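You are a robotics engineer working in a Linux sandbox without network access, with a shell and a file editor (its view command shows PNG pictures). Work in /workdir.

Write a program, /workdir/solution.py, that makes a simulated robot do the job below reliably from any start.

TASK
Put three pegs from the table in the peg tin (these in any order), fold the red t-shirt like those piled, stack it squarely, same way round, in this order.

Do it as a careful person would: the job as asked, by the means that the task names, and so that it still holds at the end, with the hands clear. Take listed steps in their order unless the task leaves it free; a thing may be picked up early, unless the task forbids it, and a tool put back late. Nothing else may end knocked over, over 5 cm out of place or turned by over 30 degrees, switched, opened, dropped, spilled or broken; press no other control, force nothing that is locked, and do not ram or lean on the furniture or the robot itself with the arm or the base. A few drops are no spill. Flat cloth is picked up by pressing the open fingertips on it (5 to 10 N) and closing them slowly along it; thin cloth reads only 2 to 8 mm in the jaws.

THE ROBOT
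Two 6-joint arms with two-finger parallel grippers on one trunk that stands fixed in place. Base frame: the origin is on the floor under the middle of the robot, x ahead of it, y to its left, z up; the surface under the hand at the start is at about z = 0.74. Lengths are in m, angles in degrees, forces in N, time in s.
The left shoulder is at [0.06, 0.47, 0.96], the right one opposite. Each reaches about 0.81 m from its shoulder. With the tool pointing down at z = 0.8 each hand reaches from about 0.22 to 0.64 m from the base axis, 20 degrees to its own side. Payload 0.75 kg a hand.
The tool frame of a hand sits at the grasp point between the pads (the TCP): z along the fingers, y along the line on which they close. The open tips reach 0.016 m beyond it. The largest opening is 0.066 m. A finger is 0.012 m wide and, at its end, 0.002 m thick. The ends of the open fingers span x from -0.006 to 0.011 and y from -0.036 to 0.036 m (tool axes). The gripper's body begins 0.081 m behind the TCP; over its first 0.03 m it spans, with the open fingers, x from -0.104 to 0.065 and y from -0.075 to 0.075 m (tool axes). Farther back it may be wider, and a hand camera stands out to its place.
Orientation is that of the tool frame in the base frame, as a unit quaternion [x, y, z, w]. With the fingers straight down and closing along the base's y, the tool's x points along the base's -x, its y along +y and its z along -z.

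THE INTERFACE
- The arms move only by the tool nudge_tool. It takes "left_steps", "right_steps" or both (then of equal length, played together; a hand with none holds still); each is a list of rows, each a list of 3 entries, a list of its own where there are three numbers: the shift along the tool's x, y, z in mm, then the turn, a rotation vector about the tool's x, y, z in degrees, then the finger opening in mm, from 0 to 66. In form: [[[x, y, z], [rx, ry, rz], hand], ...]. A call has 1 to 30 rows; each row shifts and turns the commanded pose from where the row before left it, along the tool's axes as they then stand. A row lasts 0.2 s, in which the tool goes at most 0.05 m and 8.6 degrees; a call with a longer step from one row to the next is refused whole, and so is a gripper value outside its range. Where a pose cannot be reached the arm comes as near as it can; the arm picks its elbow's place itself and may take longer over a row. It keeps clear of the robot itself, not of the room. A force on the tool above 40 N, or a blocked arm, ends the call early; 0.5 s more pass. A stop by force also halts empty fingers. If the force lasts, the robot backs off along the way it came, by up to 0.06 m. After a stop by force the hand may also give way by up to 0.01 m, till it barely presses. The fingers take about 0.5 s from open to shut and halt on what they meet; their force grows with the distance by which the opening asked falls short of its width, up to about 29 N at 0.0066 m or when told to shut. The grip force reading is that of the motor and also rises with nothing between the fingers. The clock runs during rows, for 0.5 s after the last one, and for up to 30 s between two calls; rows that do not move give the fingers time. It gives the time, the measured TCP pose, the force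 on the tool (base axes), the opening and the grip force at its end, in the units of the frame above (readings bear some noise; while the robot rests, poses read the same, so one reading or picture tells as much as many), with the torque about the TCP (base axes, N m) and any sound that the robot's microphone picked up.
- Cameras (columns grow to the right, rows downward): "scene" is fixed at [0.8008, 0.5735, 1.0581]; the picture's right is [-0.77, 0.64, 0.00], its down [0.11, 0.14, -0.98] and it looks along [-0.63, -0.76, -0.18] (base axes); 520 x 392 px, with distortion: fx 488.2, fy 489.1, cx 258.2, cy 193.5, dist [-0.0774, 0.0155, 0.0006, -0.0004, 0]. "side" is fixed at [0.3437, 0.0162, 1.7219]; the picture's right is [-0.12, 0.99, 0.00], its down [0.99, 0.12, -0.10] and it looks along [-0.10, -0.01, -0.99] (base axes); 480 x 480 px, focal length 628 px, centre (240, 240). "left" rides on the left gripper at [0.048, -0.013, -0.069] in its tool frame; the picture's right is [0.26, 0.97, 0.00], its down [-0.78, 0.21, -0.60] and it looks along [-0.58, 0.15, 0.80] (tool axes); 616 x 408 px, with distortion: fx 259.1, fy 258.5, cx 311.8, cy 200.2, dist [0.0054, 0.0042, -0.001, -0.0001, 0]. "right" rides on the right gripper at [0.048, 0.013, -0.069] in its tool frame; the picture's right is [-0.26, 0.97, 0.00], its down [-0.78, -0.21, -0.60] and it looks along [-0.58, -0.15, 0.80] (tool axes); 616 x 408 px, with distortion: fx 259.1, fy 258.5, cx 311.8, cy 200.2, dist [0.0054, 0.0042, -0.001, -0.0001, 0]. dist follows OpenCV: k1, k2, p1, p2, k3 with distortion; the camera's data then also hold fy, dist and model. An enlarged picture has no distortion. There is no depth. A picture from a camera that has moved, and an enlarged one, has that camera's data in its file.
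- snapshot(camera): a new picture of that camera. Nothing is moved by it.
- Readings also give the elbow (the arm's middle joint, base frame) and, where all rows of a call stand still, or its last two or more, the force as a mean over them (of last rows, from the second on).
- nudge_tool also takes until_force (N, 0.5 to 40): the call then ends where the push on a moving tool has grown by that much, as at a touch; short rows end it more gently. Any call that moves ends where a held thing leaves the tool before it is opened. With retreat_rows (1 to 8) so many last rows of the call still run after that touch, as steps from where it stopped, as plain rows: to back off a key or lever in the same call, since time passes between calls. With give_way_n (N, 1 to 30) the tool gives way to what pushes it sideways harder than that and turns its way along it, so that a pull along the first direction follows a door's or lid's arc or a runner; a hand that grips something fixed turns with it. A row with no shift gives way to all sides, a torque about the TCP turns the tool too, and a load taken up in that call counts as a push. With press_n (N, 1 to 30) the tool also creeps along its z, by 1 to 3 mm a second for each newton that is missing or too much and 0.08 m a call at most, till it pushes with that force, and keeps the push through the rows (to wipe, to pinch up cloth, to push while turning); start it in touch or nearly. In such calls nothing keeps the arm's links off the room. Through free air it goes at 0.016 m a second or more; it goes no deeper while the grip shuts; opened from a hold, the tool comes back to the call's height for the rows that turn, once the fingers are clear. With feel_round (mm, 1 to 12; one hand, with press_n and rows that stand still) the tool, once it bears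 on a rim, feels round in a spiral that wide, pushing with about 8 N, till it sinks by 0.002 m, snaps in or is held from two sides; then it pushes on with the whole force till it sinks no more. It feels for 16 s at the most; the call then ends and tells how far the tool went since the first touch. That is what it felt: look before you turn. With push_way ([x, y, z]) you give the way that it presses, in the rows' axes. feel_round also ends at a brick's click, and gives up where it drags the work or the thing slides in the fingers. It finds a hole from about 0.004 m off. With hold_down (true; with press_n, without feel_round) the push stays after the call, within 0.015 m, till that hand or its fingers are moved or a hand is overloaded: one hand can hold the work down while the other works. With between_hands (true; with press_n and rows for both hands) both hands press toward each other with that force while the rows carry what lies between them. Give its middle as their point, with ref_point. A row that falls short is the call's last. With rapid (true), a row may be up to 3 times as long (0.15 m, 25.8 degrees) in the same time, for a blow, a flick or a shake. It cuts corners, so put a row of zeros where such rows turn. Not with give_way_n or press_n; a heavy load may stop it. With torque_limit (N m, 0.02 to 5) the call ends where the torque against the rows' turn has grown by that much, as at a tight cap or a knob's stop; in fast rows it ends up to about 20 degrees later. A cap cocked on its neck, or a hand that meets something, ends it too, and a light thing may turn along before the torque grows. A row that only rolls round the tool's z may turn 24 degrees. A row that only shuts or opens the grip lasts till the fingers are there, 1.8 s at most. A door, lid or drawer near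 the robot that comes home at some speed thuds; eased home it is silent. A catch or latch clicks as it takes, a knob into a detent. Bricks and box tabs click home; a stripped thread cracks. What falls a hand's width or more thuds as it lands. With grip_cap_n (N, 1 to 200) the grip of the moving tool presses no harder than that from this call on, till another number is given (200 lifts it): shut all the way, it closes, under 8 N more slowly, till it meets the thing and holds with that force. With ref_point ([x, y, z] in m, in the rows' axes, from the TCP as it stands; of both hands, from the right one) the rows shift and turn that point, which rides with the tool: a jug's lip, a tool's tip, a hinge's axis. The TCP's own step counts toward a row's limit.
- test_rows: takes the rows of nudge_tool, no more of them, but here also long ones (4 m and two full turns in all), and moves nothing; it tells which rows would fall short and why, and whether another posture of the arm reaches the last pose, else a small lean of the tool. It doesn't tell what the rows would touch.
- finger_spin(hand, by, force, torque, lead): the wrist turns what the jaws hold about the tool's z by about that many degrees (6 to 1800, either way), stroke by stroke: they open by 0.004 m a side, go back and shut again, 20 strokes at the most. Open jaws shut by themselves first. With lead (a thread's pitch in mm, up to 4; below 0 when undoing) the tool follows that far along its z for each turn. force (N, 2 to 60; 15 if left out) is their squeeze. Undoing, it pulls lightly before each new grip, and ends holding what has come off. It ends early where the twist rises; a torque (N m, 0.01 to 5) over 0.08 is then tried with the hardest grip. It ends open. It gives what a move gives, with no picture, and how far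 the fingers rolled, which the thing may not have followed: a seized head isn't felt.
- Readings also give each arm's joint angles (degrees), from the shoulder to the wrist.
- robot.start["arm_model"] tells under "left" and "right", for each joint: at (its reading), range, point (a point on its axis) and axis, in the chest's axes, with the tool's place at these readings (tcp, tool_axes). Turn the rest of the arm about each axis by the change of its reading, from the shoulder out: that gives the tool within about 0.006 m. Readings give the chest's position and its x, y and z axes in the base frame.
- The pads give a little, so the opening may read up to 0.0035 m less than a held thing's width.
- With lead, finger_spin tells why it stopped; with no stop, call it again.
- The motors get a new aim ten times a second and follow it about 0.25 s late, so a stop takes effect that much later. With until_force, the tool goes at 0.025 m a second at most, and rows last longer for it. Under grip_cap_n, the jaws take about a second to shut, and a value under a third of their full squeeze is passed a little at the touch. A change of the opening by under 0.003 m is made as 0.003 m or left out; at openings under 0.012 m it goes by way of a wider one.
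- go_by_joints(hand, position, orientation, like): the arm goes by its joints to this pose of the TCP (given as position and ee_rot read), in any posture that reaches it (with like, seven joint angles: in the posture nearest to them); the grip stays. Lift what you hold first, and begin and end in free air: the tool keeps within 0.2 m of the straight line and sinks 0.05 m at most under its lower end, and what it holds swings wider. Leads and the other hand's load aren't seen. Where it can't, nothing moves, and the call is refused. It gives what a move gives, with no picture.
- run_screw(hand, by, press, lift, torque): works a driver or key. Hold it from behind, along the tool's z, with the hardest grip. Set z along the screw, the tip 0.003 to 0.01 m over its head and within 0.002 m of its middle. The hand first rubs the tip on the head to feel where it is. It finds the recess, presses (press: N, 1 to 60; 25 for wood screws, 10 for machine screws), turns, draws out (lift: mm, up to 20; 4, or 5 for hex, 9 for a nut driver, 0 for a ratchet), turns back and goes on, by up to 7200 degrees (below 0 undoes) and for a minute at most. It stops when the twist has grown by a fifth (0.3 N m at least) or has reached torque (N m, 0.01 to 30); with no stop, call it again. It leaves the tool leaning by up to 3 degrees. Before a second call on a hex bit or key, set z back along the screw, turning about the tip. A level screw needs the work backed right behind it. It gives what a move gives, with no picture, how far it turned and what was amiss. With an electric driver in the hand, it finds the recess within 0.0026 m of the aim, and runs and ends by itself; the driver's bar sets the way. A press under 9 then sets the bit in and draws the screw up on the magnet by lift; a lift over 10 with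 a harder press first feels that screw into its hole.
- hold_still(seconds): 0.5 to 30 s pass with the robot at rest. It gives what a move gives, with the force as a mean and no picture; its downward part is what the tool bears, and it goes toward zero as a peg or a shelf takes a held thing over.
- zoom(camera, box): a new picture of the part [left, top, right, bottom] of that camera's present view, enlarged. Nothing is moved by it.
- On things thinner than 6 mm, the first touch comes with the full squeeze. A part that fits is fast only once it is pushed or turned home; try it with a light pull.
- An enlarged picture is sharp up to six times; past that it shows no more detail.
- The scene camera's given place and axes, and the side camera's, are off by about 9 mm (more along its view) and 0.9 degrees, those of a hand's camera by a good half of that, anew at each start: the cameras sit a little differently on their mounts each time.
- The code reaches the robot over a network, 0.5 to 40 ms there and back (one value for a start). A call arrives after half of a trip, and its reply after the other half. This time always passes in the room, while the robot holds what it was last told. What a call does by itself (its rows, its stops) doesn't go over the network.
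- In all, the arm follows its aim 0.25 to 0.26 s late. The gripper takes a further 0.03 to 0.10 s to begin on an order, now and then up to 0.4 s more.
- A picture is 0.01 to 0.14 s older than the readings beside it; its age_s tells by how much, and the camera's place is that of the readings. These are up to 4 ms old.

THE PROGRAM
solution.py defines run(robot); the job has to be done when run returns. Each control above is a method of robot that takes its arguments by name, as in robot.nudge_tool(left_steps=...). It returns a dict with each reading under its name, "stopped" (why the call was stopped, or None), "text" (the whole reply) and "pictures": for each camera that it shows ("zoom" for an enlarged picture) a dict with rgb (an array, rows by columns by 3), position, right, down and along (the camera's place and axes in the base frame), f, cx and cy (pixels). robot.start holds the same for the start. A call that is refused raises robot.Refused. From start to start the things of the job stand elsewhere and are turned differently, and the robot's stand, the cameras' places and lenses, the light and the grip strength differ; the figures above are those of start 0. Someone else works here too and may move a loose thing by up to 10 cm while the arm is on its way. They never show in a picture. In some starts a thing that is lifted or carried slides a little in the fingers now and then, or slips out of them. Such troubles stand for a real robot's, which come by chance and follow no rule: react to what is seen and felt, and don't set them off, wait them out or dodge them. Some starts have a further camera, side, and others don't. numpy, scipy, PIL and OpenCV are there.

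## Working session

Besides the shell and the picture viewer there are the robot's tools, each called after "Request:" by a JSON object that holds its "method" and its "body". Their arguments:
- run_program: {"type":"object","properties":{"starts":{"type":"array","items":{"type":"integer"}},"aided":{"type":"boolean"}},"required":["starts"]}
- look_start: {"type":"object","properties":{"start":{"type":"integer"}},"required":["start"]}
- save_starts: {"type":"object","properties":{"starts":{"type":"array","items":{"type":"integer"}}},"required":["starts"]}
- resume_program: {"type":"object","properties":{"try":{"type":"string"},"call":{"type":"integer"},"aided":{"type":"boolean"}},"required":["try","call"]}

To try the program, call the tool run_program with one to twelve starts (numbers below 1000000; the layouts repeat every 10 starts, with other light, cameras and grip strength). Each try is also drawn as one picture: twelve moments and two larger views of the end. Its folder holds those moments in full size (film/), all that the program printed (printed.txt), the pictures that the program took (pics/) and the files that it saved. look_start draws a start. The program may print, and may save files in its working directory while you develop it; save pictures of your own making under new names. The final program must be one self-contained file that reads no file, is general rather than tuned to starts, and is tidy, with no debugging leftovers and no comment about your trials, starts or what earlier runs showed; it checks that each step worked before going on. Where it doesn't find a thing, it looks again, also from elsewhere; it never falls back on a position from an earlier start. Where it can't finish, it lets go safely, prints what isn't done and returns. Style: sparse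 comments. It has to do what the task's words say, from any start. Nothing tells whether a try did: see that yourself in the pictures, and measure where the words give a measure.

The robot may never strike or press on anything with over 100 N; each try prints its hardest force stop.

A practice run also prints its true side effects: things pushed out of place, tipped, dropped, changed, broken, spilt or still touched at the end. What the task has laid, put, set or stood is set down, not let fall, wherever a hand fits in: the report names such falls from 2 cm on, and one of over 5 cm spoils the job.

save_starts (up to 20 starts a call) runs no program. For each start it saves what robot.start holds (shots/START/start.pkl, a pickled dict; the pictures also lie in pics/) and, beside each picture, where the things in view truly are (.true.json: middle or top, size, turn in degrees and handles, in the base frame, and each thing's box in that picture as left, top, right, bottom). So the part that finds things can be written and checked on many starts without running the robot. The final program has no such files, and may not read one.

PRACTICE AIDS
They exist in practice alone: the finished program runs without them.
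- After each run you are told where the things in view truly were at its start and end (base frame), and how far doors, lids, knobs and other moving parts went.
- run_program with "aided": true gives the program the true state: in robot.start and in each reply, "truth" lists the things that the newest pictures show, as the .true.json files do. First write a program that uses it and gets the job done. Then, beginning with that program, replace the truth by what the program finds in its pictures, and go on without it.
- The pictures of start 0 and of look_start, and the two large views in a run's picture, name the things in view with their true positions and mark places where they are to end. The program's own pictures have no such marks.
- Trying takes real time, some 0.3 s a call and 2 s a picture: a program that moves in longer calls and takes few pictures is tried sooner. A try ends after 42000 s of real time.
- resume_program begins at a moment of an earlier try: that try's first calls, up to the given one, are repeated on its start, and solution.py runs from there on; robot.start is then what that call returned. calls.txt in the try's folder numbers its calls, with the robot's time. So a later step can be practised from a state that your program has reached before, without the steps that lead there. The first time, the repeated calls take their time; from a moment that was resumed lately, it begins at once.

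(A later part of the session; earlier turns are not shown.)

```bash
cd /workdir; cat src/d_shirt.py; cat src/e_run.py; cat dev/exp14.py
```

```text
# ---------------------------------------------------------------- the shirt

# Half the outline of a shirt that lies flat: along it from the collar's tips, and across.
HALF_SHIRT = np.array([(-0.007, 0), (0, 0.055), (-0.018, 0.07), (-0.046, 0.15), (-0.125, 0.22),
                       (-0.19, 0.19), (-0.175, 0.156), (-0.43, 0.156)])
SHIRT = np.r_[HALF_SHIRT[:0:-1] * [1, -1], HALF_SHIRT]
HEM, FLANK = HALF_SHIRT[-1]
COLLAR_X = 0.235


def shirt_depth(points):
    """How far inside the flat shirt's outline the points lie; below 0 outside."""
    place = np.array([0.7, 0.0, 0.0])
    shape = filled(to_table(place, SHIRT))
    return sample(distance_to(~shape) - distance_to(shape), to_table(place, points))


SHIRT_POINTS = lattice(0.5, 0.52, 0.004) + [HEM / 2, 0]
SHIRT_DEPTH = shirt_depth(SHIRT_POINTS)


class Cloth:
    """The red shirt's outline, from above."""

    def __init__(self, views, area, z, level):
        red, count = share(views, "red", z)
        self.mask = ndimage.binary_fill_holes(largest(grow(grow((red > level) & area, 1), -1)))
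        self.points = SPOTS[self.mask]
        if len(self.points) * CELL ** 2 < 0.008:
            raise GiveUp("the red shirt wasn't found")
        self.evidence = blur((2.0 * self.mask - 1) * (count > 0), 1.5)
        self.face_up = (share(views, "yellow", z)[0][grow(self.mask, -4)] > 0.5).sum() > 40

    def tip(self, direction, among=slice(None)):
        points = self.points[among]
        points = points if len(points) else self.points
        reach = points @ unit(direction)
        return points[reach > reach.max() - 0.003].mean(0)

    def corners(self):
        """The corners of the largest triangle in the outline."""
        hull = cv2.convexHull(np.float32(self.points))[:, 0].astype(float)
        a, b = hull[:, None, None] - hull, hull[None, :, None] - hull
        area = a[..., 0] * b[..., 1] - a[..., 1] * b[..., 0]
        return hull[list(np.unravel_index(area.argmax(), area.shape))]

    def fit(self, place, part):
        """The place near this one at which that part of the flat shirt's outline fits best."""
        part = part & (abs(SHIRT_DEPTH) < 0.02)
        middle = SHIRT_POINTS[part].mean(0)
        fitted, _ = refine(self.evidence, SHIRT_POINTS[part] - middle, np.sign(SHIRT_DEPTH[part]),
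                           np.r_[to_table(place, middle), place[2]])
        return np.r_[to_table(fitted, -middle), fitted[2]]

    def locate(self):
        """The place of the collar's middle, with the angle from the hem toward it."""
        u, v = SHIRT_POINTS.T
        weights = np.sign(SHIRT_DEPTH) * (abs(SHIRT_DEPTH) < 0.025) * np.where(u < 0.85 * HEM, 0.4, 1)
        middle = np.array([HEM / 2, 0])
        rough, _ = search(self.evidence, SHIRT_POINTS - middle, weights + 0.2 * (SHIRT_DEPTH > 0),
                          range(-180, 180, 10), norm(SPOTS - self.points.mean(0)) < 0.1, 4)
        rough = np.r_[to_table(rough, -middle), rough[2]]
        collar = self.fit(rough, (u > -0.07) & (abs(v) < 0.13))
        hem = to_table(self.fit(rough, u < -0.24), [HEM, 0])
        return np.r_[collar[:2], bearing(collar[:2] - hem)]

    def misfit(self, place):
        """The area by which the outline differs from the flat shirt's, sleeves aside, as a share of that."""
        u, v = SHIRT_POINTS.T
        body = (abs(v) < FLANK - 0.005) | (u < -0.22)
        wrong = (2 * sample(np.float32(self.mask), to_table(place, SHIRT_POINTS)) - 1) * SHIRT_DEPTH < -0.003
        return (wrong & body).sum() / ((SHIRT_DEPTH > 0) & body).sum()

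    def sleeves(self, place):
        """How far the shorter sleeve stands out from the body."""
        u, v = to_thing(place, self.points).T
        return min((side * v[u > -0.2]).max(initial=0) for side in (1, -1)) - FLANK


def dip(p, opening):
    """How far the lowest corner of the fingertips lies under the pose."""
    across, along, _ = frame(p)[1][2]
    return (0.0085 * abs(across) + opening / 2 * abs(along)) * UP


def shifted(p, xy, up=0.0):
    return p + np.r_[xy[0], xy[1], up, 0, 0, 0]


class Folder:
    """Spreads, folds and stacks the shirt."""

    def __init__(self, room):
        self.room, self.body = room, room.body
        self.middle = min(0.02, SPOTS[room.table, 1].max() - 0.25)
        self.length, self.width = room.pile.length + 0.007, room.pile.width + 0.006
        self.cloth = self.place = None

    def make_room(self):
        room = self.room
        half = np.array([(0.2, 0.26), (0.66, 0.26), (0.74, 0.18)])
        room.park_tin(filled(np.r_[half, half[::-1] * [1, -1]] + [0, self.middle])
                      | room.pile_lane(np.array([0.35, self.middle, 0])))
        over = SPOTS[room.pile.mask, 1].max() - (self.middle - 0.24)
        if over > 0:
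            room.seek_pile()
            room.slide_pile(room.pile.place + np.r_[(over + 0.035) * way(room.pile.place[2] - 90), 0], (0.03, 0.008, 10))

    def see(self, z=TABLE + 0.004, level=0.55):
        views = []
        for x, height in ((0.27, 1.07), (0.4, 1.04)):
            views += self.room.look_from({h: pose((x, self.middle + 0.14 * SIDE[h]), height, 0, -8) for h in HANDS})
        self.cloth = Cloth(views, self.room.table, z, level)

    def see_heap(self):
        room, views = self.room, []
        middle = self.cloth.points.mean(0)
        for turn in (0, -50):
            views += room.look_from({
                "left": pose(middle + 0.02 * way(turn), TABLE + 0.29, turn - 20, -20),
                "right": pose((middle[0] + 0.002 * turn, middle[1] - 0.32), TABLE + 0.28, 80 + turn / 3, 0)})
        self.cloth = Cloth(views, room.table, TABLE + 0.006, 0.85)

    def outline(self):
        """The outline's points along and across the shirt."""
        return to_thing(self.place, self.cloth.points).T

    # ------------------------------------------------------------ taking hold and letting go

    def holds(self, hands=HANDS):
        return all(0.0011 < self.body.width(h) < 0.03 for h in hands)

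    def stances(self, wishes, slack=0):
        """Poses like those wished for that are in reach and keep the hands apart."""
        arms = self.body.arm
        poses = {h: arms[h].stance(p, slack) for h, p in wishes.items()}
        if len(poses) < 2 or hand_gap(*poses.values()) > 0.04:
            return poses
        inward = unit((wishes["right"] - wishes["left"])[:2])
        choices = [[arms[h].stance(p + np.r_[0, 0, 0, turn, SIDE[h] * apart * inward])
                    for turn in range(-slack, slack + 1, 10) for apart in (0, 9, 18, 30)] for h, p in wishes.items()]
        choices = [[(0.4 * abs(q[3] - p[3]) + norm(q[4:]) + 1.5 * abs(q[4:] @ way(q[3] + 90)), q) for q in options]
                   for options, p in zip(choices, wishes.values())]
        for _, *poses in sorted(((a + b, p, q) for a, p in choices[0] for b, q in choices[1]), key=lambda pair: pair[0]):
            if hand_gap(*poses) > 0.04:
                return dict(zip(wishes, poses))
        return self.pair({h: p[:2] for h, p in wishes.items()}, wishes["left"][2], {h: p[3] for h, p in wishes.items()})

    def pair(self, spots, z, yaws):
        """Poses for both hands over the spots, leant apart as far as is needed."""
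        inward = bearing(spots["right"] - spots["left"])
        for apart in range(0, 48, 4):
            poses = {h: arm.eased(pose(spots[h], z, yaws[h], SIDE[h] * apart, inward))
                     for h, arm in self.body.arm.items()}
            if hand_gap(*poses.values()) > 0.045:
                break
        return poses

    def take(self, edges, bite, opening, slack=0, yaws=None, hover=0.035):
        """Pinches up the edges, each a point and the way into the cloth; gives the poses held in, or None."""
        body, held = self.body, {}
        yaws = yaws or {h: wrap(bearing(inward) + 90, body.arm[h].heading(edge), 180)
                        for h, (edge, inward) in edges.items()}
        poses = self.stances({h: pose(np.maximum(edge + bite * inward, [BASE_EDGE - 0.01, -1]), TABLE, yaws[h])
                              for h, (edge, inward) in edges.items()}, slack)
        for deeper in (0, 0.007, 0.014):
            starts, ends, wide = {}, {}, min(opening + 1.5 * deeper, OPEN / 1000)
            for h, (_, inward) in edges.items():
                if h not in held:
                    p = shifted(poses[h], deeper * inward + 0.005 * np.sin(200 * deeper) * way(poses[h][3]))
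                    closing = way(p[3] + 90) * (way(p[3] + 90) @ inward) * wide / 2
                    starts[h] = shifted(p, -closing) + dip(p, wide)
                    ends[h] = shifted(p, -0.2 * closing) + dip(p, 0)
            over, grip = {h: p + hover * UP for h, p in starts.items()}, dict.fromkeys(starts, 1000 * wide)
            if deeper:
                body.move(leg({h: p + 0.01 * UP for h, p in over.items()}, speed=0.12), leg(over, grip, rows=3))
            elif not body.travel(over, grip, TABLE + hover + 0.07):
                continue
            self.pinch(starts, ends)
            held.update({h: p for h, p in ends.items() if self.holds([h])})
            if len(held) == len(edges):
                return {h: held[h] for h in edges}
        self.let_go(dict.fromkeys(edges, (0, 0)))
        return None

    def pinch(self, starts, ends):
        """Presses the open fingertips down and shuts them, so that the outer one scoops up the edge."""
        body = self.body
        lag = {h: body.lag(h) for h in starts}
        press = {h: lag[h] - 0.0047 * (body.arm[h].radius(p) / 0.37) ** 1.3 * UP for h, p in starts.items()}
        body.move(leg({h: p + lag[h] + 0.01 * UP for h, p in starts.items()}, speed=0.12),
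                  leg({h: p + press[h] for h, p in starts.items()}, speed=0.045))
        for _ in range(2):
            if body.move(leg({h: p + press[h] for h, p in ends.items()}, dict.fromkeys(ends, 0), rows=4),
                         leg({h: p + press[h] + 0.004 * UP for h, p in ends.items()}, rows=2)):
                break

    def let_go(self, onward):
        """Opens the hands and draws them on and up, so that what they held falls flat."""
        body = self.body
        here = {h: body.aim(h) for h in onward}
        grip = {h: min(1000 * body.width(h) + 19, OPEN) for h in onward}
        for _ in range(2):
            if body.move(leg({h: p + 0.004 * UP for h, p in here.items()}, grip, rows=2),
                         leg({h: shifted(p, onward[h], 0.014) for h, p in here.items()}, speed=0.07, rows=2),
                         leg({h: shifted(p, onward[h], 0.085) for h, p in here.items()})):
                break

    def put_down(self, poses, onward):
        body = self.body
        body.move(leg({h: p + dip(p, 0) + body.lag(h) for h, p in poses.items()}, speed=0.08))
        held = self.holds(poses)
        self.let_go(onward)
        return held

    # ------------------------------------------------------------ spreading

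    def spread(self):
        """Lays the shirt out flat and face down, with its collar toward the robot."""
        last = None
        for attempt in range(9):
            self.see()
            cloth = self.cloth
            self.place = place = cloth.locate()
            misfit, ahead = cloth.misfit(place), way(place[2])[0]
            body_flat = misfit < 0.015 + 0.004 * attempt
            if misfit > 0.27:
                last = "heap" if self.open_heap(swap=last is None) else last
            elif ahead * (1 if cloth.face_up else -1) < -0.3:
                last = "heap"
                if self.heap_aside():
                    self.see()
                    self.open_heap(swap=True)
            elif (body_flat and ahead < -0.98 and not cloth.face_up and cloth.sleeves(place) > 0.03 - 0.003 * attempt
                  and abs(place[0] - COLLAR_X - 0.002) < 0.016 and abs(place[1] - self.middle) < 0.03):
                return
            else:
                ends = {"shoulders": self.shoulders(SHOULDER + 0.02 * (last == "shoulders")), "hem": self.hem_corners()}
                dull = "hem" if body_flat or last != "shoulders" else "shoulders"
                last = min(ends, key=lambda end: max(self.stretch(ends[end]), 0.7) + 0.02 * (end == dull))
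                (self.spread_by_hem if last == "hem" else self.spread_by_shoulders)(ends[last])
        raise GiveUp("the shirt couldn't be laid out flat")

    def stretch(self, edges):
        return max(self.body.arm[h].radius(edge) for h, (edge, _) in edges.items())

    def sides(self):
        """For each hand, the sign of its side across the shirt, as it will lie face down."""
        return {h: SIDE[h] * (1 if self.cloth.face_up else -1) for h in HANDS}

    def shoulders(self, at):
        (u, v), edges = self.outline(), {}
        for h, side in self.sides().items():
            out = min(at, (side * v[u > -0.12]).max(initial=0.03) - 0.015)
            edges[h] = (to_table(self.place, [u[abs(v - side * out) < 0.006].max(initial=-0.1), side * out]),
                        -way(self.place[2] + 20 * side))
        return edges

    def hem_corners(self):
        outward = {h: way(self.place[2] + 135 * side) for h, side in self.sides().items()}
        return {h: (self.cloth.tip(out, self.outline()[0] < -0.26), -out) for h, out in outward.items()}

    def line(self, place, span, z, yaws):
        return self.pair({h: to_table(place, [0, SIDE[h] * span / 2]) for h in HANDS}, z, yaws)

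    def lay(self, held, length, span, end, travel, toe):
        """Hangs the shirt from the hands and lays it out, going that far along x to the end."""
        body, yaws = self.body, {h: -SIDE[h] * toe for h in HANDS}
        start, drag = end[0] - travel, abs(travel) - length

        def at(x, height):
            return self.line(np.r_[x, end[1], 0], span, TABLE + height, yaws)

        def on_slope(height):
            left = height - 0.025 + max(drag + 0.025, 0) * min(1, (height - 0.025) / 0.15)
            return at(end[0] - np.sign(travel) * min(left, abs(travel)), height)

        here = np.mean([p[0] for p in held.values()])
        lifted = here + np.clip(start - here, -0.22, 0.22)
        legs = [leg({h: p + 0.06 * UP for h, p in held.items()}, speed=0.15), leg(at((here + lifted) / 2, 0.2))]
        turn = wrap(bearing((held["left"] - held["right"])[:2]) - 90)
        if abs(turn) > 35:
            legs[1:] = [leg(self.line(np.r_[0.4, end[1], turn / 2], min(span, 0.24), TABLE + 0.24,
                                      {h: (held[h][3] + yaws[h]) / 2 for h in HANDS})), leg(at((0.4 + lifted) / 2, 0.3))]
        down = [leg(on_slope(height)) for height in (length - 0.03, 0.175, 0.1, 0.05, 0.025)]
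        body.move(*legs, leg(at(lifted, length + 0.06)), leg(at(start, length + 0.06)),
                  leg(at(start, length + 0.03), rows=3))
        body.move(*down)
        return self.put_down(at(end[0], 0.008), {h: (0.022 * np.sign(travel), 0.008 * SIDE[h]) for h in HANDS})

    def lay_away(self, held):
        return held and self.lay(held, 0.39, 0.284, (COLLAR_X + 0.41, self.middle), 0.41, 35)

    def spread_by_hem(self, edges):
        return self.lay_away(self.take(edges, 0.02, 0.034, 20))

    def spread_by_shoulders(self, edges):
        held = self.take(edges, 0.018, 0.032, 40)
        if held:
            span = norm((held["left"] - held["right"])[:2]) + 0.003
            self.lay(held, 0.35, span, (COLLAR_X + 0.052 + 0.55 * (span / 2 - 0.13), self.middle), -0.4, 70)

    def heap_aside(self):
        """Gathers the shirt up on the left, with its hem toward the robot."""
        held = self.take(dict(zip(HANDS[::-1], self.hem_corners().values())), 0.02, 0.034, 20)
        return held and self.lay(held, 0.39, 0.24, (0.3, self.middle + 0.11), -0.13, 50)

    def open_heap(self, swap):
        """Hangs the heap from two of its corners; with swap, from the near ones, each in the other hand."""
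        self.see_heap()
        corners, middle = self.cloth.corners(), self.cloth.points.mean(0)
        pairs = [dict(zip(HANDS, ((p, unit(middle - p)) for p in sorted(two, key=lambda p: -p[1]))))
                 for two in combinations(corners, 2)]
        if swap:
            edges = min(pairs, key=lambda e: e["left"][0][0] + e["right"][0][0])
        else:
            edges = min(pairs, key=lambda e: abs(norm(e["left"][0] - e["right"][0]) - 0.26)
                        + 5 * max(self.stretch(e), 0.68))
        yaw = bearing(edges["right"][0] - edges["left"][0]) + 90
        held = self.take(edges, 0.025, 0.045, 40, dict.fromkeys(HANDS, yaw), 0.06)
        if held and swap:
            spots = self.lay_in_line(held, yaw)
            for _ in range(2):
                self.see()
                edges = {h: (self.cloth.tip(way(out), norm(self.cloth.points - spots[was]) < 0.08), -way(out))
                         for h, was, out in (("left", "right", -55), ("right", "left", -125))}
                held = self.take(edges, 0.022, 0.036, 40, {"left": -115, "right": -35})
                if held:
                    break
        self.lay_away(held)
        return bool(held)

    def lay_in_line(self, held, yaw):
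        """Lays the held corners one behind the other, where each hand reaches both; gives their spots."""
        spots = {"left": np.array([0.275, -0.01]), "right": np.array([0.505, -0.01])}
        ends = self.stances({h: pose(spots[h], TABLE + 0.008, min(held[h][3] + 80 - yaw, 85)) for h in HANDS}, 30)

        def on_the_way(t, up):
            poses = {h: held[h] + t * (ends[h] - held[h]) for h in HANDS}
            across = (poses["left"] - poses["right"])[:2]
            wider = max(0.21 + 0.03 * t - norm(across), 0) / 2 * unit(across)
            return leg({h: shifted(p, SIDE[h] * wider, up) for h, p in poses.items()})

        self.body.move(leg({h: p + 0.03 * UP for h, p in held.items()}, speed=0.15),
                       *[on_the_way(t, 0.08) for t in (0, 0.33, 0.67)],
                       leg({h: p + 0.07 * UP for h, p in ends.items()}),
                       leg({h: p + 0.012 * UP for h, p in ends.items()}, speed=0.12))
        self.put_down(ends, dict.fromkeys(HANDS, (0, 0)))
        return spots

    # ------------------------------------------------------------ folding

    def lay_over(self, held, spots, height, sweep, yaws=None):
        """Lays the held edges over to the spots, in an arc too low to drag the rest along."""
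        half = {h: norm(spots[h] - p[:2]) / 2 for h, p in held.items()}
        ends = self.stances({h: pose(spots[h], TABLE + height, yaws[h] if yaws else p[3]) for h, p in held.items()})

        def at(t, trail):
            rise = {h: max(min((1 - abs(2 * t - 1)) * half[h] + 0.014, 0.9 * half[h] + 0.004), height * (t > 0.5))
                    for h in held}
            return leg({h: raised(p + t * (ends[h] - p), TABLE + rise[h] + trail) + dip(ends[h], 0)
                        for h, p in held.items()}, speed=0.15, rows=2)

        self.body.move(at(0.02, 0.016), at(0.2, 0.016), at(0.42, 0.016), at(0.6, 0.008), at(0.8, 0), at(1, 0.008))
        return self.put_down(ends, {h: sweep * unit(spots[h] - p[:2]) for h, p in held.items()})

    def fold_side(self, hand, part):
        """Folds in what lies farthest out there on that hand's side; False if little does."""
        side, half = -SIDE[hand], self.width / 2 - NARROWER[part]
        along, out = way(self.place[2]), side * way(self.place[2] + 90)
        u, v = self.outline()
        if part == "sleeve":
            edge = self.cloth.tip(out + 0.2 * along, u > -0.23)
        elif part == "hem":
            edge = self.cloth.tip(out, abs(u - u[side * v > half + 0.02].min(initial=0) - UP_HEM) < 0.004)
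        else:
            edge = self.cloth.tip(out)
        flap = (edge - self.place[:2]) @ out - half
        if flap < 0.026:
            return False
        bite = min(0.017, flap / 2)
        held = self.take({hand: (edge, -out)}, bite, bite + 0.015, 10)
        if held:
            grip = held[hand][:2]
            self.lay_over(held, {hand: grip - 2 * max((grip - self.place[:2]) @ out - half, 0.008) * out}, 0.016, 0.03)
        self.see()
        return True

    def take_end(self, bite, inset, toe, roll):
        """Takes the two corners of the end that is toward the robot."""
        (u, v), edges, yaws = self.outline(), {}, {}
        end = abs(u.max() - u - 0.045) < 0.02
        depth = (np.array([bite, inset]) / (way(toe) + 1e-6)).min()
        for h in HANDS:
            at = -SIDE[h] * (np.percentile(-SIDE[h] * v[end], 99) - inset)
            inward = -way(self.place[2] - SIDE[h] * toe)
            edges[h] = to_table(self.place, [u[abs(v - at) < 0.008].max() - bite, at]) - depth * inward, inward
            yaws[h] = wrap(bearing(inward) + 90, roll[h], 180)
        return self.take(edges, depth, depth + MARGIN, 20, yaws, 0.06)

    def fold_over(self):
        """Lays the shoulders over onto the hem, so that the chest shows."""
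        held = self.take_end(*TAKE_SHOULDERS)
        if not held:
            return False
        u, v = self.outline()
        top, hem = np.percentile(u, 99.8), np.median([u[abs(v - at) < 0.01].min() for at in (-0.05, 0, 0.05)])
        aside = np.diff([np.percentile(v[abs(u - at) < 0.03], [2, 98]).mean() for at in (top - 0.07, hem + 0.06)])
        spots = {h: to_table(self.place, to_thing(self.place, p[:2]) * [-1, 1]
                             + np.r_[top + hem - OVER, aside - WIDER * SIDE[h]]) for h, p in held.items()}
        return self.lay_over(held, spots, *LAY)

    def see_packet(self):
        self.see(TABLE + 0.012, 0.7)
        place = Bundle(self.cloth.mask, 0).place
        self.place = np.r_[place[:2], wrap(place[2], 180, 90)]
        return np.ptp(self.outline(), axis=1)

    def fold(self):
        for hand in HANDS:
            for part in NARROWER:
                self.fold_side(hand, part)
        if abs(self.outline()[1]).max() > self.width / 2 + 0.025:
            raise GiveUp("the shirt's sides didn't stay folded in")
        for _ in range(2):
            if self.fold_over():
                break
            self.see()
        if self.see_packet()[0] > self.length + 0.06:
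            raise GiveUp("the shirt wasn't folded over")

    # ------------------------------------------------------------ stacking

    def fetch_pile(self):
        """Pushes the pile in line between the folded shirt and the robot."""
        room, behind = self.room, self.outline()[0].max() + GAP + self.length / 2
        room.seek_pile()
        goal = np.r_[to_table(self.place, [behind, 0]), self.place[2] - 180]
        if room.slide_pile(goal, np.array([0.014, 0.009, 5]), self.cloth.mask) > 3:
            raise GiveUp("the pile couldn't be brought within both hands' reach")

    def stack(self):
        """Takes the folded shirt by its fold and draws it up onto the pile."""
        pile = self.room.pile
        held = self.take_end(*TAKE_FOLD)
        if not held:
            return False
        start, end = self.place, pile.place + [0, 0, 180]
        grips = {h: to_thing(start, p[:2]) + [ONWARD, -TAUT * SIDE[h]] for h, p in held.items()}

        def at(t, z):
            place = start + t * (end - start)
            return self.pair({h: to_table(place, grip) for h, grip in grips.items()}, z,
                             {h: p[3] + place[2] - start[2] for h, p in held.items()})

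        self.body.move(leg({h: p + 0.025 * UP for h, p in held.items()}, speed=0.1),
                       leg(at(0.1, pile.z + HEIGHT + 0.012), speed=0.12),
                       leg(at(0.5, pile.z + HEIGHT), speed=SPEED), leg(at(0.93, pile.z + HEIGHT), speed=SPEED))
        return self.put_down(at(1, pile.z + DROP), dict.fromkeys(HANDS, SWEEP * way(end[2])))

    def see_stack(self):
        """How far the shirt stands out over each of the pile's four edges."""
        room, pile = self.room, self.room.pile
        views = []
        for turn in (-35, 35):
            views += room.look_from({"right": room.lookout("right", pile.place, turn), "left": room.stand_by(pile.place)})
        views += room.look_from({"right": pose(pile.place[:2] + 0.02, TABLE + 0.33, 0, -18)})
        self.cloth = Cloth(views, room.table, pile.z + 0.012, 0.7)
        points = to_thing(pile.place, self.cloth.points)
        return np.r_[points.max(0), -points.min(0)] - np.tile([self.length, self.width], 2) / 2


SHOULDER, UP_HEM, MARGIN, OVER, WIDER = 0.14, 0.03, 0.017, 0.032, 0.002
NARROWER = {"sleeve": 0.013, "hem": 0.016, "rest": 0.016}
TAKE_SHOULDERS = 0.024, 0.016, 30, {"left": -90, "right": -90}
LAY = 0.026, 0.02, {"left": -90, "right": -90}
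TAKE_FOLD = 0.022, 0.016, 0, {"left": -90, "right": -90}
GAP, ONWARD, TAUT, HEIGHT, SPEED, DROP, SWEEP = 0.033, 0.0, 0.002, 0.025, 0.12, 0.012, 0.012


# ---------------------------------------------------------------- the job

def work(room, undone):
    room.survey()
    if not room.stow_pegs():
        raise GiveUp("a peg couldn't be taken")
    undone.pop(0)
    folder = Folder(room)
    folder.make_room()
    folder.spread()
    folder.fold()
    undone.pop(0)
    folder.fetch_pile()
    for _ in range(2):
        if folder.stack():
            break
        folder.see_packet()
    over = folder.see_stack()
    if over.min() < -0.025 or over.max() > 0.015:
        raise GiveUp("the shirt doesn't lie squarely on the pile")
    undone.pop(0)


def run(robot):
    room = Room(robot)
    undone = ["pegs in the tin", "shirt folded", "shirt stacked"]
    try:
        work(room, undone)
    except GiveUp as reason:
        print(f"Stopped: {reason}.")
    for name, put_back in (("pile back in its place", room.return_pile), ("tin back in its place", room.return_tin)):
        try:
            if not put_back():
                undone.append(name)
        except GiveUp:
            undone.append(name)
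    room.body.travel({h: pose((0.3, 0.2 * SIDE[h]), 1.05, 0) for h in HANDS}, dict.fromkeys(HANDS, OPEN))
    print("Not done: " + ", ".join(undone) + "." if undone else "Done.")
def variant(S):
    N=lambda a,b:dict(NARROWER=dict(sleeve=a,hem=b,rest=b))
    A={'left':-90,'right':-90}; B={'left':-90,'right':90}; Z={'left':0,'right':0}
    Y=lambda l,r:{'left':l,'right':r}
    V={0:{},
       1:dict(TAKE_SHOULDERS=(.024,.016,30,B),LAY=(.026,.02,Y(-60,60)),TAKE_FOLD=(.022,.016,0,B),OVER=.04),
       2:dict(TAKE_FOLD=(.016,.02,90,Z),OVER=.04,GAP=.022,UP_HEM=.06,LAY=(.034,.022,Y(-70,-80))),
       3:dict(TAKE_FOLD=(.022,.018,30,A),HEIGHT=.045,OVER=.022,TAKE_SHOULDERS=(.018,.014,30,A),**N(.017,.02)),
       4:dict(TAKE_SHOULDERS=(.024,.016,15,B),LAY=(.02,.02,Y(-80,80)),TAKE_FOLD=(.016,.016,0,A),HEIGHT=.012,UP_HEM=.06,**N(.009,.013)),
       5:dict(TAKE_FOLD=(.02,.02,45,A),LAY=(.034,.012,A),OVER=.03,**N(.017,.02)),
       6:dict(TAKE_SHOULDERS=(.018,.012,30,B),LAY=(.026,.014,Y(-70,70)),TAKE_FOLD=(.028,.014,0,A),OVER=.045,SHOULDER=.15,DROP=.02),
       7:dict(TAKE_FOLD=(.012,.024,90,Z),GAP=.022,HEIGHT=.015,SWEEP=0,OVER=.03,UP_HEM=.045,WIDER=.005),
       8:dict(TAKE_SHOULDERS=(.03,.018,30,A),LAY=(.026,.026,A),TAKE_FOLD=(.018,.012,15,A),SPEED=.2,**N(.009,.016)),
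       9:dict(TAKE_SHOULDERS=(.024,.02,45,A),LAY=(.026,.02,Y(-70,-80)),TAKE_FOLD=(.022,.016,15,B),SWEEP=.02,UP_HEM=.08),
       10:dict(TAKE_FOLD=(.022,.022,0,A),OVER=.022,HEIGHT=.07,TAUT=.005,**N(.02,.02)),
       11:dict(TAKE_SHOULDERS=(.02,.016,30,B),LAY=(.03,.016,Y(-50,50)),TAKE_FOLD=(.018,.014,20,B),OVER=.035,UP_HEM=.045)}[(S or 0)%20%12]
    globals().update(V); say('VARIANT',S,V)
```

```bash
cd /workdir; cat src/b_vision.py; cat dev/spy.py dev/load.py dev/stages.py
```

```text
# ---------------------------------------------------------------- pictures

CELL = 0.002
CORNER = np.array([0.92, 0.5])
ROWS, COLUMNS = 390, 650


def spot(cells):
    return CORNER - CELL * np.asarray(cells, float)


def cell(xy):
    return (CORNER - np.asarray(xy, float)) / CELL


SPOTS = spot(np.moveaxis(np.mgrid[:ROWS, :COLUMNS], 0, -1))


def disc(radius):
    return cv2.getStructuringElement(cv2.MORPH_ELLIPSE, (2 * radius + 1,) * 2)


def grow(mask, radius):
    step = cv2.dilate if radius > 0 else cv2.erode
    return step(mask.astype(np.uint8), disc(abs(radius))) > 0


def blur(image, sigma):
    return cv2.GaussianBlur(image.astype(np.float32), (0, 0), sigma)


def sample(image, xy):
    return ndimage.map_coordinates(image, np.moveaxis(cell(xy), -1, 0), order=1, mode="nearest")


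def largest(mask):
    labels, count = ndimage.label(mask)
    return labels == 1 + np.bincount(labels[mask], minlength=count + 2)[1:].argmax()


class View:
    """A hand camera's picture, sorted into colours as they stand against the table's."""

    def __init__(self, picture, arm, reading):
        self.arm, self.reading = arm, reading
        self.lens = np.array([[picture["f"], 0, picture["cx"]],
                              [0, picture.get("fy", picture["f"]), picture["cy"]], [0, 0, 1]])
        self.given = (np.array(picture["position"]), Rotation.from_matrix(
            np.array([picture["right"], picture["down"], picture["along"]]).T).as_matrix())
        self.offsets = np.zeros(6)
        self.settle()
        rgb = cv2.undistort(picture["rgb"], self.lens, np.array(picture.get("dist", [0.0] * 5)))
        self.grey = np.log(rgb.mean(2) + 6).astype(np.float32)
        red, green, blue = np.moveaxis(np.log(blur(rgb, 0.9) + 6), 2, 0)
        colour = np.dstack([red - green, green - blue, (red + green + blue) / 3])
        seen = self.flat(colour)[cell([0.8, 0])[0].astype(int):cell([0.22, 0])[0].astype(int)]
        seen = seen[::3, ::3].reshape(-1, 3)
        seen = seen[(seen[:, 2] > 4) & (seen[:, 2] < 5.45) & (norm(seen[:, :2] - [0.07, 0.14]) < 0.15)]
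        wood = np.median(seen, 0) if len(seen) > 50 else np.array([0.07, 0.14, 5.0])
        warm, yellow, light = np.moveaxis(colour - wood, 2, 0)
        dull = (abs(warm) < 0.25) & (abs(yellow + 0.08) < 0.25)
        self.clear = ~grow(grow((light < -2) | dull & (light < -0.85), -3), 7)
        self.red = (warm - yellow > 0.3) & (yellow < 0.12)
        self.blue = (warm + yellow < -0.5) & (warm < -0.12)
        self.yellow = (yellow - warm > 0.19) & (yellow > 0.15)
        self.tin = dull & (warm + yellow < -0.085) & (warm < -0.02)
        self.wood = (abs(warm) < 0.07) & (abs(yellow) < 0.11) & (abs(light) < 0.7) & ~self.tin

    def settle(self):
        """Puts the camera where the offsets say it is."""
        turn, shift = self.arm.bend(*self.reading)
        tool, mount = turn @ self.reading[1], self.arm.offsets[6:]
        self.place = turn @ self.given[0] + shift + tool @ mount[3:] + self.offsets[3:]
        self.axes = spin(self.offsets[:3] + tool @ mount[:3]) @ turn @ self.given[1]

    def flat(self, image, z=TABLE):
        """The image as it falls on the level plane at that height."""
        plane = np.array([[0, -CELL, CORNER[0]], [-CELL, 0, CORNER[1]], [0, 0, z]])
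        plane[:, 2] -= self.place
        out = cv2.warpPerspective(image.astype(np.float32), self.lens @ self.axes.T @ plane,
                                  (COLUMNS, ROWS), flags=cv2.INTER_LINEAR | cv2.WARP_INVERSE_MAP)
        out[SPOTS @ self.axes[:2, 2] < self.place @ self.axes[:, 2] - z * self.axes[2, 2] + 0.01] = 0
        return out

    def shows(self, mask, z=TABLE):
        steep = norm(SPOTS - self.place[:2]) < 2.2 * (self.place[2] - z)
        return (self.flat(mask, z) > 0.98) & steep

    def rays(self, xy):
        return (np.c_[xy, np.full(len(xy), TABLE)] - self.place) @ self.axes

    def hits(self, rays):
        """Where the rays meet the table, and how that moves with the arm's and the view's offsets."""
        rays = rays @ self.axes.T
        rays *= (TABLE - self.place[2]) / rays[:, 2:]
        slide = np.eye(3)[:2] - rays[:, :2, None] / rays[:, 2, None, None] * [0, 0, 1]
        change = np.concatenate([np.cross(rays[:, None], slide), slide], 2)
        points, axes = self.arm.joints(*self.reading)
        joints = np.c_[axes, np.cross(axes, self.place - points)].T
        return (self.place + rays)[:, :2], change @ np.c_[joints, np.kron(np.eye(2), self.reading[1]), np.eye(6)]

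    def grain(self, sigma):
        mask = self.shows(grow(grow(self.wood, 1), -4) & self.clear).astype(np.float32)
        grey = self.flat(self.grey) * mask
        fine, coarse = (blur(grey, s) / (blur(mask, s) + 1e-4) for s in (sigma, 4 * sigma))
        return (fine - coarse) * mask, mask


def match_grain(first, second, search, size=64):
    """Patches of the table in two views: their spots in each, and how sharply they agree."""
    def product(image, patch):
        return cv2.matchTemplate(image, patch, cv2.TM_CCORR)

    shared = cv2.blur(first[1] * second[1], (size, size))
    second = [np.pad(image, search) for image in second]
    shifts = np.moveaxis(np.mgrid[-search:search + 1, -search:search + 1], 0, -1).reshape(-1, 2)
    found = []
    for row in range(0, ROWS - size, size * 2 // 3):
        for col in range(0, COLUMNS - size, size * 2 // 3):
            if shared[row + size // 2, col + size // 2] < 0.4:
                continue
            a, a_mask = (image[row:row + size, col:col + size] for image in first)
            b, b_mask = (image[row:row + size + 2 * search, col:col + size + 2 * search] for image in second)
            score = product(b, a) / np.sqrt(np.maximum(product(b * b, a_mask) * product(b_mask, a * a), 1e-9))
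            score = np.where(product(b_mask, a_mask) > 0.3 * size * size, score, 0).ravel()
            best, peak = shifts[score.argmax()], min(score.max(), 1)
            if peak < 0.55 or abs(best[0]) == search:
                continue
            weight = np.exp((score - score.max()) / (0.05 * (1.05 - peak)))
            weight /= weight.sum()
            mean = weight @ shifts
            spread = (shifts - mean).T * weight @ (shifts - mean) + 0.15 * np.eye(2)
            spread[1, 1] += 4 * search ** 2 * (abs(best[1]) == search)
            y, x = best + search
            middle = np.argwhere(a_mask * b_mask[y:y + size, x:x + size]).mean(0) + [row, col]
            found.append((spot(middle), spot(middle + mean), np.linalg.cholesky(np.linalg.inv(spread)).T / CELL))
    return [np.array(column) for column in zip(*found)]


def calibrate(arms, views):
    """Finds the arms' offsets under which the table looks alike in all views; True if it does."""
    spread = np.r_[np.tile(np.r_[np.radians([0.7, 0.4, 0.4, 2, 2, 2.5, 0.4, 0.4, 0.4]), [0.0035] * 3], 2),
                   np.tile(np.r_[np.radians([0.12] * 3), [0.0006] * 3], len(views))]
    index = [np.r_[12 * arms.index(v.arm) + np.arange(12), 24 + 6 * k + np.arange(6)] for k, v in enumerate(views)]
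    offsets = np.concatenate([thing.offsets for thing in arms + views])
    for sigma, search in ((2.2, 26), (1.6, 16), (1.1, 9), (0.8, 5)):
        grains = [view.grain(sigma) for view in views]
        pairs = [(i, j, match_grain(grains[i], grains[j], search)) for i in range(len(views)) for j in range(i)]
        pairs = [(i, j, views[i].rays(m[0]), views[j].rays(m[1]), m[2]) for i, j, m in pairs if m]
        for tolerance in (12, 8, 6, 4, 3, 2, 2, 2):
            normal, slope, misses = np.diag(spread ** -2), offsets / spread ** 2, []
            for i, j, rays_i, rays_j, sharpness in pairs:
                (a, by_a), (b, by_b) = views[i].hits(rays_i), views[j].hits(rays_j)
                miss = np.einsum("nab,nb->na", sharpness, a - b)
                change = np.zeros((len(miss), 2, len(offsets)))
                change[..., index[i]] += sharpness @ by_a
                change[..., index[j]] -= sharpness @ by_b
                change = change.reshape(-1, len(offsets))
                weighted = change.T * np.repeat(0.25 / (1 + (norm(miss) / tolerance) ** 2), 2)
                normal += weighted @ change
                slope += weighted @ miss.ravel()
                misses.extend(norm(miss))
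            offsets = offsets - np.linalg.solve(normal, slope)
            parts = np.split(offsets, np.r_[12, 24 + 6 * np.arange(len(views))])
            for thing, part in zip(arms + views, parts):
                thing.offsets = part
            for view in views:
                view.settle()
    return len(misses) > 60 and np.percentile(misses, 75) < 1.0


def share(views, colour, z):
    """For each cell at that height: which share of the views that see it show the colour; and how many do."""
    seen = [view.shows(view.clear, z) for view in views]
    count = np.sum(seen, 0)
    shown = np.sum([view.flat(getattr(view, colour), z) * s for view, s in zip(views, seen)], 0)
    return (shown / np.maximum(count, 1)).astype(np.float32), count


def lattice(length, width, step):
    u, v = (np.linspace(-side / 2, side / 2, int(round(side / step)) + 1) for side in (length, width))
    return np.stack(np.meshgrid(u, v), -1).reshape(-1, 2)


def box_depth(points, length, width, rounding=0.0):
    """How far inside a box with round corners the points lie; below 0 outside."""
    over = abs(points) - [length / 2 - rounding, width / 2 - rounding]
    return rounding - norm(np.maximum(over, 0)) - np.minimum(over.max(-1), 0)


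def refine(evidence, points, weights, place, reach=0.006):
    """The place near this one where the weighted points gather most evidence, and how much."""
    scale = np.array([reach, reach, np.degrees(reach / norm(points).max())])
    best = minimize(lambda d: -weights @ sample(evidence, to_table(place + d * scale, points)), np.zeros(3),
                    method="Nelder-Mead",
                    options={"initial_simplex": np.r_[np.zeros((1, 3)), np.eye(3)], "xatol": 0.05, "fatol": 1})
    return place + best.x * scale, -best.fun


def search(evidence, points, weights, angles, allowed, shrink=2):
    """The same, among all the allowed cells and the angles."""
    small = blur(evidence, shrink / 2)[::shrink, ::shrink]
    half = int(norm(points).max() / CELL / shrink) + 2
    best = -np.inf, None
    for angle in angles:
        kernel = np.zeros((2 * half + 1,) * 2, np.float32)
        at = np.rint(half - to_table([0, 0, angle], points) / CELL / shrink).astype(int)
        np.add.at(kernel, tuple(at.T), weights)
        score = cv2.filter2D(small, -1, kernel, borderType=cv2.BORDER_CONSTANT)
        score[~allowed[::shrink, ::shrink]] = -1e9
        if score.max() > best[0]:
            best = score.max(), np.r_[spot(shrink * np.array(np.unravel_index(score.argmax(), score.shape))), angle]
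    return refine(blur(evidence, 0.8), points, weights, best[1], CELL * shrink)


def contrast(inside, outside):
    return inside / inside.sum() - outside / outside.sum()


# ---------------------------------------------------------------- things

PEG = np.array([0.08, 0.018, 0.016])
TIN = np.array([0.138, 0.108, 0.04])
TIN_FLOOR = TABLE + 0.004


def filled(xy):
    return cv2.fillPoly(np.zeros((ROWS, COLUMNS), np.uint8), [np.int32(np.rint(cell(xy)[:, ::-1]))], 1) > 0


def distance_to(mask):
    return cv2.distanceTransform(np.uint8(~mask), cv2.DIST_L2, 5) * CELL


def find_table(views):
    wood = largest(grow(share(views, "wood", TABLE)[0] > 0.55, -5))
    table = np.ones_like(wood)
    for axis in (0, 1):
        lines = np.ma.array(SPOTS[..., axis], mask=~wood)
        low, high = np.ma.median(lines.min(axis)), np.ma.median(lines.max(axis))
        table &= (SPOTS[..., axis] > low - 0.014) & (SPOTS[..., axis] < high + 0.014)
    return table


def find_pegs(views, tin, area, near=None):
    """The places of the pegs that lie in the area, outside the tin."""
    blue, _ = share(views, "blue", TABLE + 0.7 * PEG[2])
    evidence = np.maximum(2 * blue - 1, 0) * area * (box_depth(to_thing(tin, SPOTS), *TIN[:2]) < 0)
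    wood = np.maximum(share(views, "wood", TABLE)[0], blue)
    allowed = area if near is None else area & (norm(SPOTS - near[:2]) < 0.025)
    points = lattice(0.11, 0.046, 0.002)
    depth = box_depth(points, *PEG[:2])
    weights = contrast(depth > 0, depth < -0.003)
    pegs = []
    while allowed.any() and len(pegs) < (6 if near is None else 1):
        place, score = search(evidence, points, weights, range(0, 180, 12), allowed)
        if score < 0.42:
            break
        if near is not None or sample(wood, to_table(place, points[depth < -0.008])).mean() > 0.55:
            pegs.append(place)
        evidence[box_depth(to_thing(place, SPOTS), *PEG[:2]) > -0.004] = 0
    return pegs


def find_tin(views, area):
    """The tin's place by its colour, then by the bright line of its rim; None if it isn't seen."""
    z = TABLE + TIN[2]
    tin, count = share(views, "tin", z)
    wood, _ = share(views, "wood", z)
    points = lattice(0.19, 0.16, 0.004)
    depth = box_depth(points, *TIN[:2], 0.012)
    place, score = search(tin - wood, points, contrast(depth > 0, depth < 0), range(0, 180, 10), area, 3)
    if score < 0.6:
        return None
    seen = [view.shows(view.clear, z) for view in views]
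    greys = [view.flat(view.grey, z) for view in views]
    ridge = sum(np.clip(blur(g, 0.7) - blur(g, 2.5), -0.12, 0.12) * grow(s, -3) for g, s in zip(greys, seen))
    points = lattice(0.15, 0.12, 0.001)
    points = points[abs(box_depth(points, *TIN[:2], 0.012) - 0.001) < 0.0006]
    place, _ = search(ridge / np.maximum(count, 1), points, np.ones(len(points)) / len(points),
                      place[2] + np.arange(-12, 13, 2), norm(SPOTS - place[:2]) < 0.025, 1)
    return place


def tin_stays(before, now, tin):
    """Compares two views from one place: False if bare table shows where the tin was."""
    z = TABLE + TIN[2]
    was = grow(before.shows(before.tin & before.clear, z), -2) & (box_depth(to_thing(tin, SPOTS), *TIN[:2]) > -0.04)
    return (was & now.shows(now.wood & now.clear, z)).sum() < 0.06 * was.sum()


class Bundle:
    """The outline of a folded garment: its place (the angle along its length), size and height."""

    def __init__(self, mask, z):
        self.mask, self.z = mask, z
        middle, size, angle = cv2.minAreaRect(np.float32(SPOTS[mask]))
        self.place = np.r_[middle, angle + 90 * (size[1] > size[0])]
        self.length, self.width = max(size) + CELL, min(size) + CELL

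    def follow(self, seen):
        self.place = np.r_[seen.place[:2], wrap(seen.place[2], self.place[2], 90)]
        self.mask = box_depth(to_thing(self.place, SPOTS), self.length, self.width) > 0


def outline(views, colour, area, z, level=0.7):
    return largest(grow(grow((share(views, colour, z)[0] > level) & area, -2), 2))


def agreed_height(views, colour, area, heights):
    """The height at which the views agree best on the outline of the coloured thing."""
    def doubt(z):
        part, _ = share(views, colour, z)
        return (part * (1 - part))[area].sum()
    return min(heights, key=doubt)


def find_pile(views, area):
    """The top shirt of the pile, with the angle toward its collar; None if it isn't seen."""
    rough = outline(views, "yellow", area, TABLE + 0.03)
    if rough.sum() * CELL ** 2 < 0.025:
        return None
    around = grow(rough, 20)
    z = agreed_height(views, "yellow", around, TABLE + np.arange(0.01, 0.08, 0.004))
    pile = Bundle(outline(views, "yellow", around, z), z + 0.008)
    if pile.mask.sum() * CELL ** 2 < 0.85 * pile.length * pile.width:
        return None
    along, across = np.moveaxis(to_thing(pile.place, SPOTS), -1, 0)
    seams = []
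    for view in views:
        grey = view.flat(view.grey, pile.z)
        seen = grow(view.shows(view.clear & view.yellow, pile.z), -4) & (abs(across) < 0.3 * pile.width)
        lines = (blur(grey, 0.7) - blur(grey, 2)) ** 2
        ends = [lines[seen & (end * along > 0.25 * pile.length)] for end in (1, -1)]
        if min(map(len, ends)) > 300:
            seams.append(np.log(ends[0].mean() / ends[1].mean()))
    if not seams:
        return None
    pile.place[2] = wrap(pile.place[2] + 180 * (np.mean(seams) < 0))
    return pile




# dev only: records every call
import pickle as _pk, time as _tm, traceback as _tb, sys as _sys
_LOG=[]; _TXT=[]; _T0=_tm.time(); _G={'spy':None,'stage':'','n':0}
class _Late(BaseException): pass
def _fmt(x):
    if isinstance(x,(np.ndarray,float)): return str(np.round(x,3).tolist())
    if isinstance(x,dict): return '{'+', '.join(f'{k}:{_fmt(v)}' for k,v in x.items())+'}'
    if isinstance(x,(tuple,list)): return '('+' '.join(map(_fmt,x))+')'
    return str(x)
def say(*a):
    _TXT.append(' '.join(map(_fmt,a)))
    with open('log.txt','a') as f: f.write(_TXT[-1]+'\n')
def _dump(): _pk.dump(_LOG,open('log.pkl','wb'))
def _who():
    return '<'.join([f.name for f in _tb.extract_stack()[::-1] if f.name not in('_who','note','call','move','look','<listcomp>','<dictcomp>','travel','can','run','_run','_w','look_from')][:4])
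class Spy:
    def __init__(s,r):
        s.r=r; s.Refused=r.Refused; s.start=r.start; s.n=0; s.body=None; s.truth={}; s.note(r.start,'start',{})
    def note(s,o,name,kw):
        e={k:v for k,v in o.items() if k!='pictures'}; e.update(n=s.n,call=name,who=_who(),kw=kw,pictures={})
        for c,p in (o.get('pictures') or {}).items():
            e['pictures'][c]=dict(p,rgb=None,jpg=cv2.imencode('.jpg',p['rgb'],[cv2.IMWRITE_JPEG_QUALITY,97,cv2.IMWRITE_JPEG_SAMPLING_FACTOR,cv2.IMWRITE_JPEG_SAMPLING_FACTOR_444])[1])
        if s.body: e['offsets']={h:a.offsets.copy() for h,a in s.body.arm.items()}
        for t in o.get('truth') or []: s.truth[t['name']]=t
        _LOG.append(e)
    def __getattr__(s,name):
        def call(**kw):
            if _tm.time()-_T0>LIMIT: raise _Late()
            try: o=getattr(s.r,name)(**kw)
            except s.r.Refused as x: say('REFUSED',name,_who(),x); raise
            s.n+=1; s.note(o,name,kw)
            if name=='test_rows' and 'fall short' in o['text']: say(f'#{s.n}',_who(),o['text'][:150].replace('\n',' '))
            return o
        return call
def peek(tag,cams=('side','scene')):
    spy=_G['spy']
    for c in cams:
        if c in spy.start['pictures']: spy.snapshot(camera=c); _LOG[-1]['tag']=tag
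    t=spy.truth.get('red t-shirt')
    if t: say('   PEEK',tag,{k:v for k,v in t.items() if k not in('name','corners')})
def _wrap(cls,name,after=None,before=None):
    f=getattr(cls,name)
    def _w(self,*a,**k):
        n=len(_LOG); t=_tm.process_time()
        if before: before(self,a,k)
        r=f(self,*a,**k)
        if after: after(self,a,k,r,n)
        return r
    setattr(cls,name,_w)
_mv=Body.move
def move(body,*legs,**kw):
    spy=_G['spy']; spy.body=body; who=_who()
    plan=body.plan(legs); goal={h:body.arm[h].true_pose(*r[-1][1]) for h,r in plan.items()}
    ok=_mv(body,*legs,**kw); o=body.now
    say(f"#{spy.n} {who} rows {len(next(iter(plan.values())))} t {o['t']} real {_tm.time()-_T0:.0f}",'' if ok else f"FAILED {o['stopped']}",*[f"\n     {h[0]} {np.round(g[:3],3).tolist()} {np.round(g[3:]).tolist()} e {np.round((body.at(h)-g)[:3]*1e3).tolist()} F {o[h+'_force']} w {o[h+'_gripper_width']*1e3:.1f}" for h,g in goal.items()])
    first=who.split('<')[0]
    if first in('lay','stack','lay_over'):
        _G['n']+=1; peek(f"{_G['stage']}>{first}{_G['n']}",('scene',))
    if any(k in who for k in CLOSE) and first in('pinch','put_down','let_go','stack','lay_over'):
        for h in plan: spy.snapshot(camera=h); _LOG[-1]['close']=(_G['stage'],who)
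    return ok
Body.move=move
def _seen(self,a,k,r,n):
    _G['k']=_G.get('k',0)+1; _G['n']=0
    tag=_G['stage']=f"{_G['k']}"+'.'+_who().split('<')[1]
    for e in _LOG[n:]: e['tag']=tag
    say('SEE',tag,'' if r is None else r,'place',self.place,'pile',self.room.pile.place); peek(tag); _dump()
for _n in('see','see_heap','see_stack'): _wrap(Folder,_n,_seen)
_wrap(Cloth,'locate',lambda c,a,k,r,n:say('LOCATE',r,'misfit',c.misfit(r),'sleeves',c.sleeves(r),'up',c.face_up))
_wrap(Folder,'take',lambda c,a,k,r,n:say('TAKE',_who(),a,'->',r))
_wrap(Room,'survey',lambda c,a,k,r,n:say('pile',c.pile.place,c.pile.length,c.pile.width,c.pile.z,'tin',c.tin,'pegs',*c.pegs))
_wrap(Room,'plan_push',lambda c,a,k,r,n:say('PUSH from',a[0],'skew',c.skew[2],'goal',a[1],'->',r and (r[0],r[1],r[2][0],r[2][-1])))
_run=run; LIMIT=9000; CLOSE=('take_end','stack','fold_over')
def run(robot):
    spy=_G['spy']=Spy(robot); S=IDS.get(round(float(robot.start['pictures']['scene']['position'][0]),4))
    try:
        variant(S); _run(spy)
        globals()['LIMIT']=1e9; n=len(_LOG); peek('end'); extra(S)
    except (Exception,_Late): say(_tb.format_exc()); print(_tb.format_exc()[-200:])
    _dump()
def variant(S): pass
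def extra(S): pass
import pickle,glob,sys
exec(''.join(open(f).read() for f in sorted(glob.glob('/workdir/src/[a-y]_*.py'))))
exec(open('/workdir/dev/show.py').read())
def load(d):
    L=pickle.load(open(f'/workdir/runs/{d}/log.pkl','rb')); last={}
    for e in L:
        last.update({k:v for k,v in e.items() if k.startswith(('left_','right_')) or k=='t'})
        for k,v in last.items(): e.setdefault(k,v)
    return L
def rgb_of(p): return cv2.imdecode(p['jpg'],1) if p.get('rgb') is None else p['rgb']
def views_of(L,es):
    arms={h:Arm(h,L[0]) for h in HANDS}; out=[]
    for e in es:
        for h in HANDS:
            if h in e['pictures']:
                if 'offsets' in e: arms[h].offsets=e['offsets'][h]
                p=dict(e['pictures'][h]); p['rgb']=rgb_of(p)
                v=View(p,arms[h],(np.array(e[h+'_position']),Rotation.from_quat(e[h+'_ee_rot']).as_matrix())); v.rgb=cv2.undistort(p['rgb'],v.lens,np.array(p.get('dist',[0.]*5))); v.e=e; v.hand=h; out.append(v)
    return out
def save(name,img): cv2.imwrite('/workdir/tmp/'+name,np.ascontiguousarray(np.uint8(np.clip(img,0,255))[...,::-1]))
def plan_rgb(V,z):
    acc=np.zeros((ROWS,COLUMNS,3)); w=np.zeros((ROWS,COLUMNS))
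    for v in V:
        s=v.shows(v.clear,z)*((v.place[2]-z)/norm(np.dstack([SPOTS-v.place[:2],np.full((ROWS,COLUMNS),v.place[2]-z)])))**8
        acc+=v.flat(v.rgb,z)*s[...,None]; w+=s
    return acc/(w[...,None]+1e-9)
def tagged(L,tag): return views_of(L,[e for e in L if e.get('tag')==tag])
def cut(o,x0=.74,x1=.2,y0=.3,y1=-.3):
    a,b=cell([x0,y0]).astype(int),cell([x1,y1]).astype(int); return np.uint8(o[a[0]:b[0],a[1]:b[1]].clip(0,255))
def peeked(L,tag,cam,k=-1):
    es=[e for e in L if e.get('tag')==tag and cam in e['pictures']]
    return rgb_of(es[k]['pictures'][cam]) if es else np.zeros((300,300,3),np.uint8)
def redcrop(im,size=260,pad=30):
    r=im.astype(float); m=(r[...,0]>1.45*r[...,1])&(r[...,2]>.85*r[...,1])&(r[...,0]>60)
    if m.sum()<50: return cv2.resize(im,(size,size))
    y,x=np.nonzero(largest(grow(m,4))); h=max(np.ptp(y),np.ptp(x))/2+pad; c=((x.min()+x.max())/2,(y.min()+y.max())/2)
    return cv2.resize(cv2.getRectSubPix(im,(int(2*h),int(2*h)),c),(size,size),interpolation=cv2.INTER_CUBIC)
exec(open('/workdir/dev/load.py').read())
# usage: RUN starts pattern cols [size]   (pattern = regex on view tags)
import re
run,starts,pat,cols=sys.argv[1],sys.argv[2].split(','),sys.argv[3],int(sys.argv[4]); size=int(sys.argv[5]) if len(sys.argv)>5 else 250; ims=[]
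for s in starts:
    L=load(f'{run}_start{s}')
    tags=[t for t in dict.fromkeys(e['tag'] for e in L if e.get('tag') and 'right' in e['pictures']) if re.search(pat,t)]
    for tag in tags:
        V=tagged(L,tag)
        if V[0].e['who'].startswith('see_stack'):
            t=[t for e in L if e['n']<=V[-1].e['n'] for t in e.get('truth') or [] if 'yellow' in t['name']][-1]; c=t['centre']
            o=np.uint8(plan_rgb(V,.795)); drawbox(o,np.r_[c[:2],t['yaw']+90],(.229,.189)); o=cut(o,c[0]+.18,c[0]-.18,c[1]+.18,c[1]-.18)
        else: o=cut(plan_rgb(V,.746),y0=.29,y1=-.25)
        ims.append(label(cv2.resize(o,(size,size),interpolation=cv2.INTER_CUBIC),f'{s} {tag}'))
    if len(sys.argv)<7: ims+=[np.zeros((size,size,3),np.uint8)]*(-len(ims)%cols)
save('a.png',grid(ims,cols))
```

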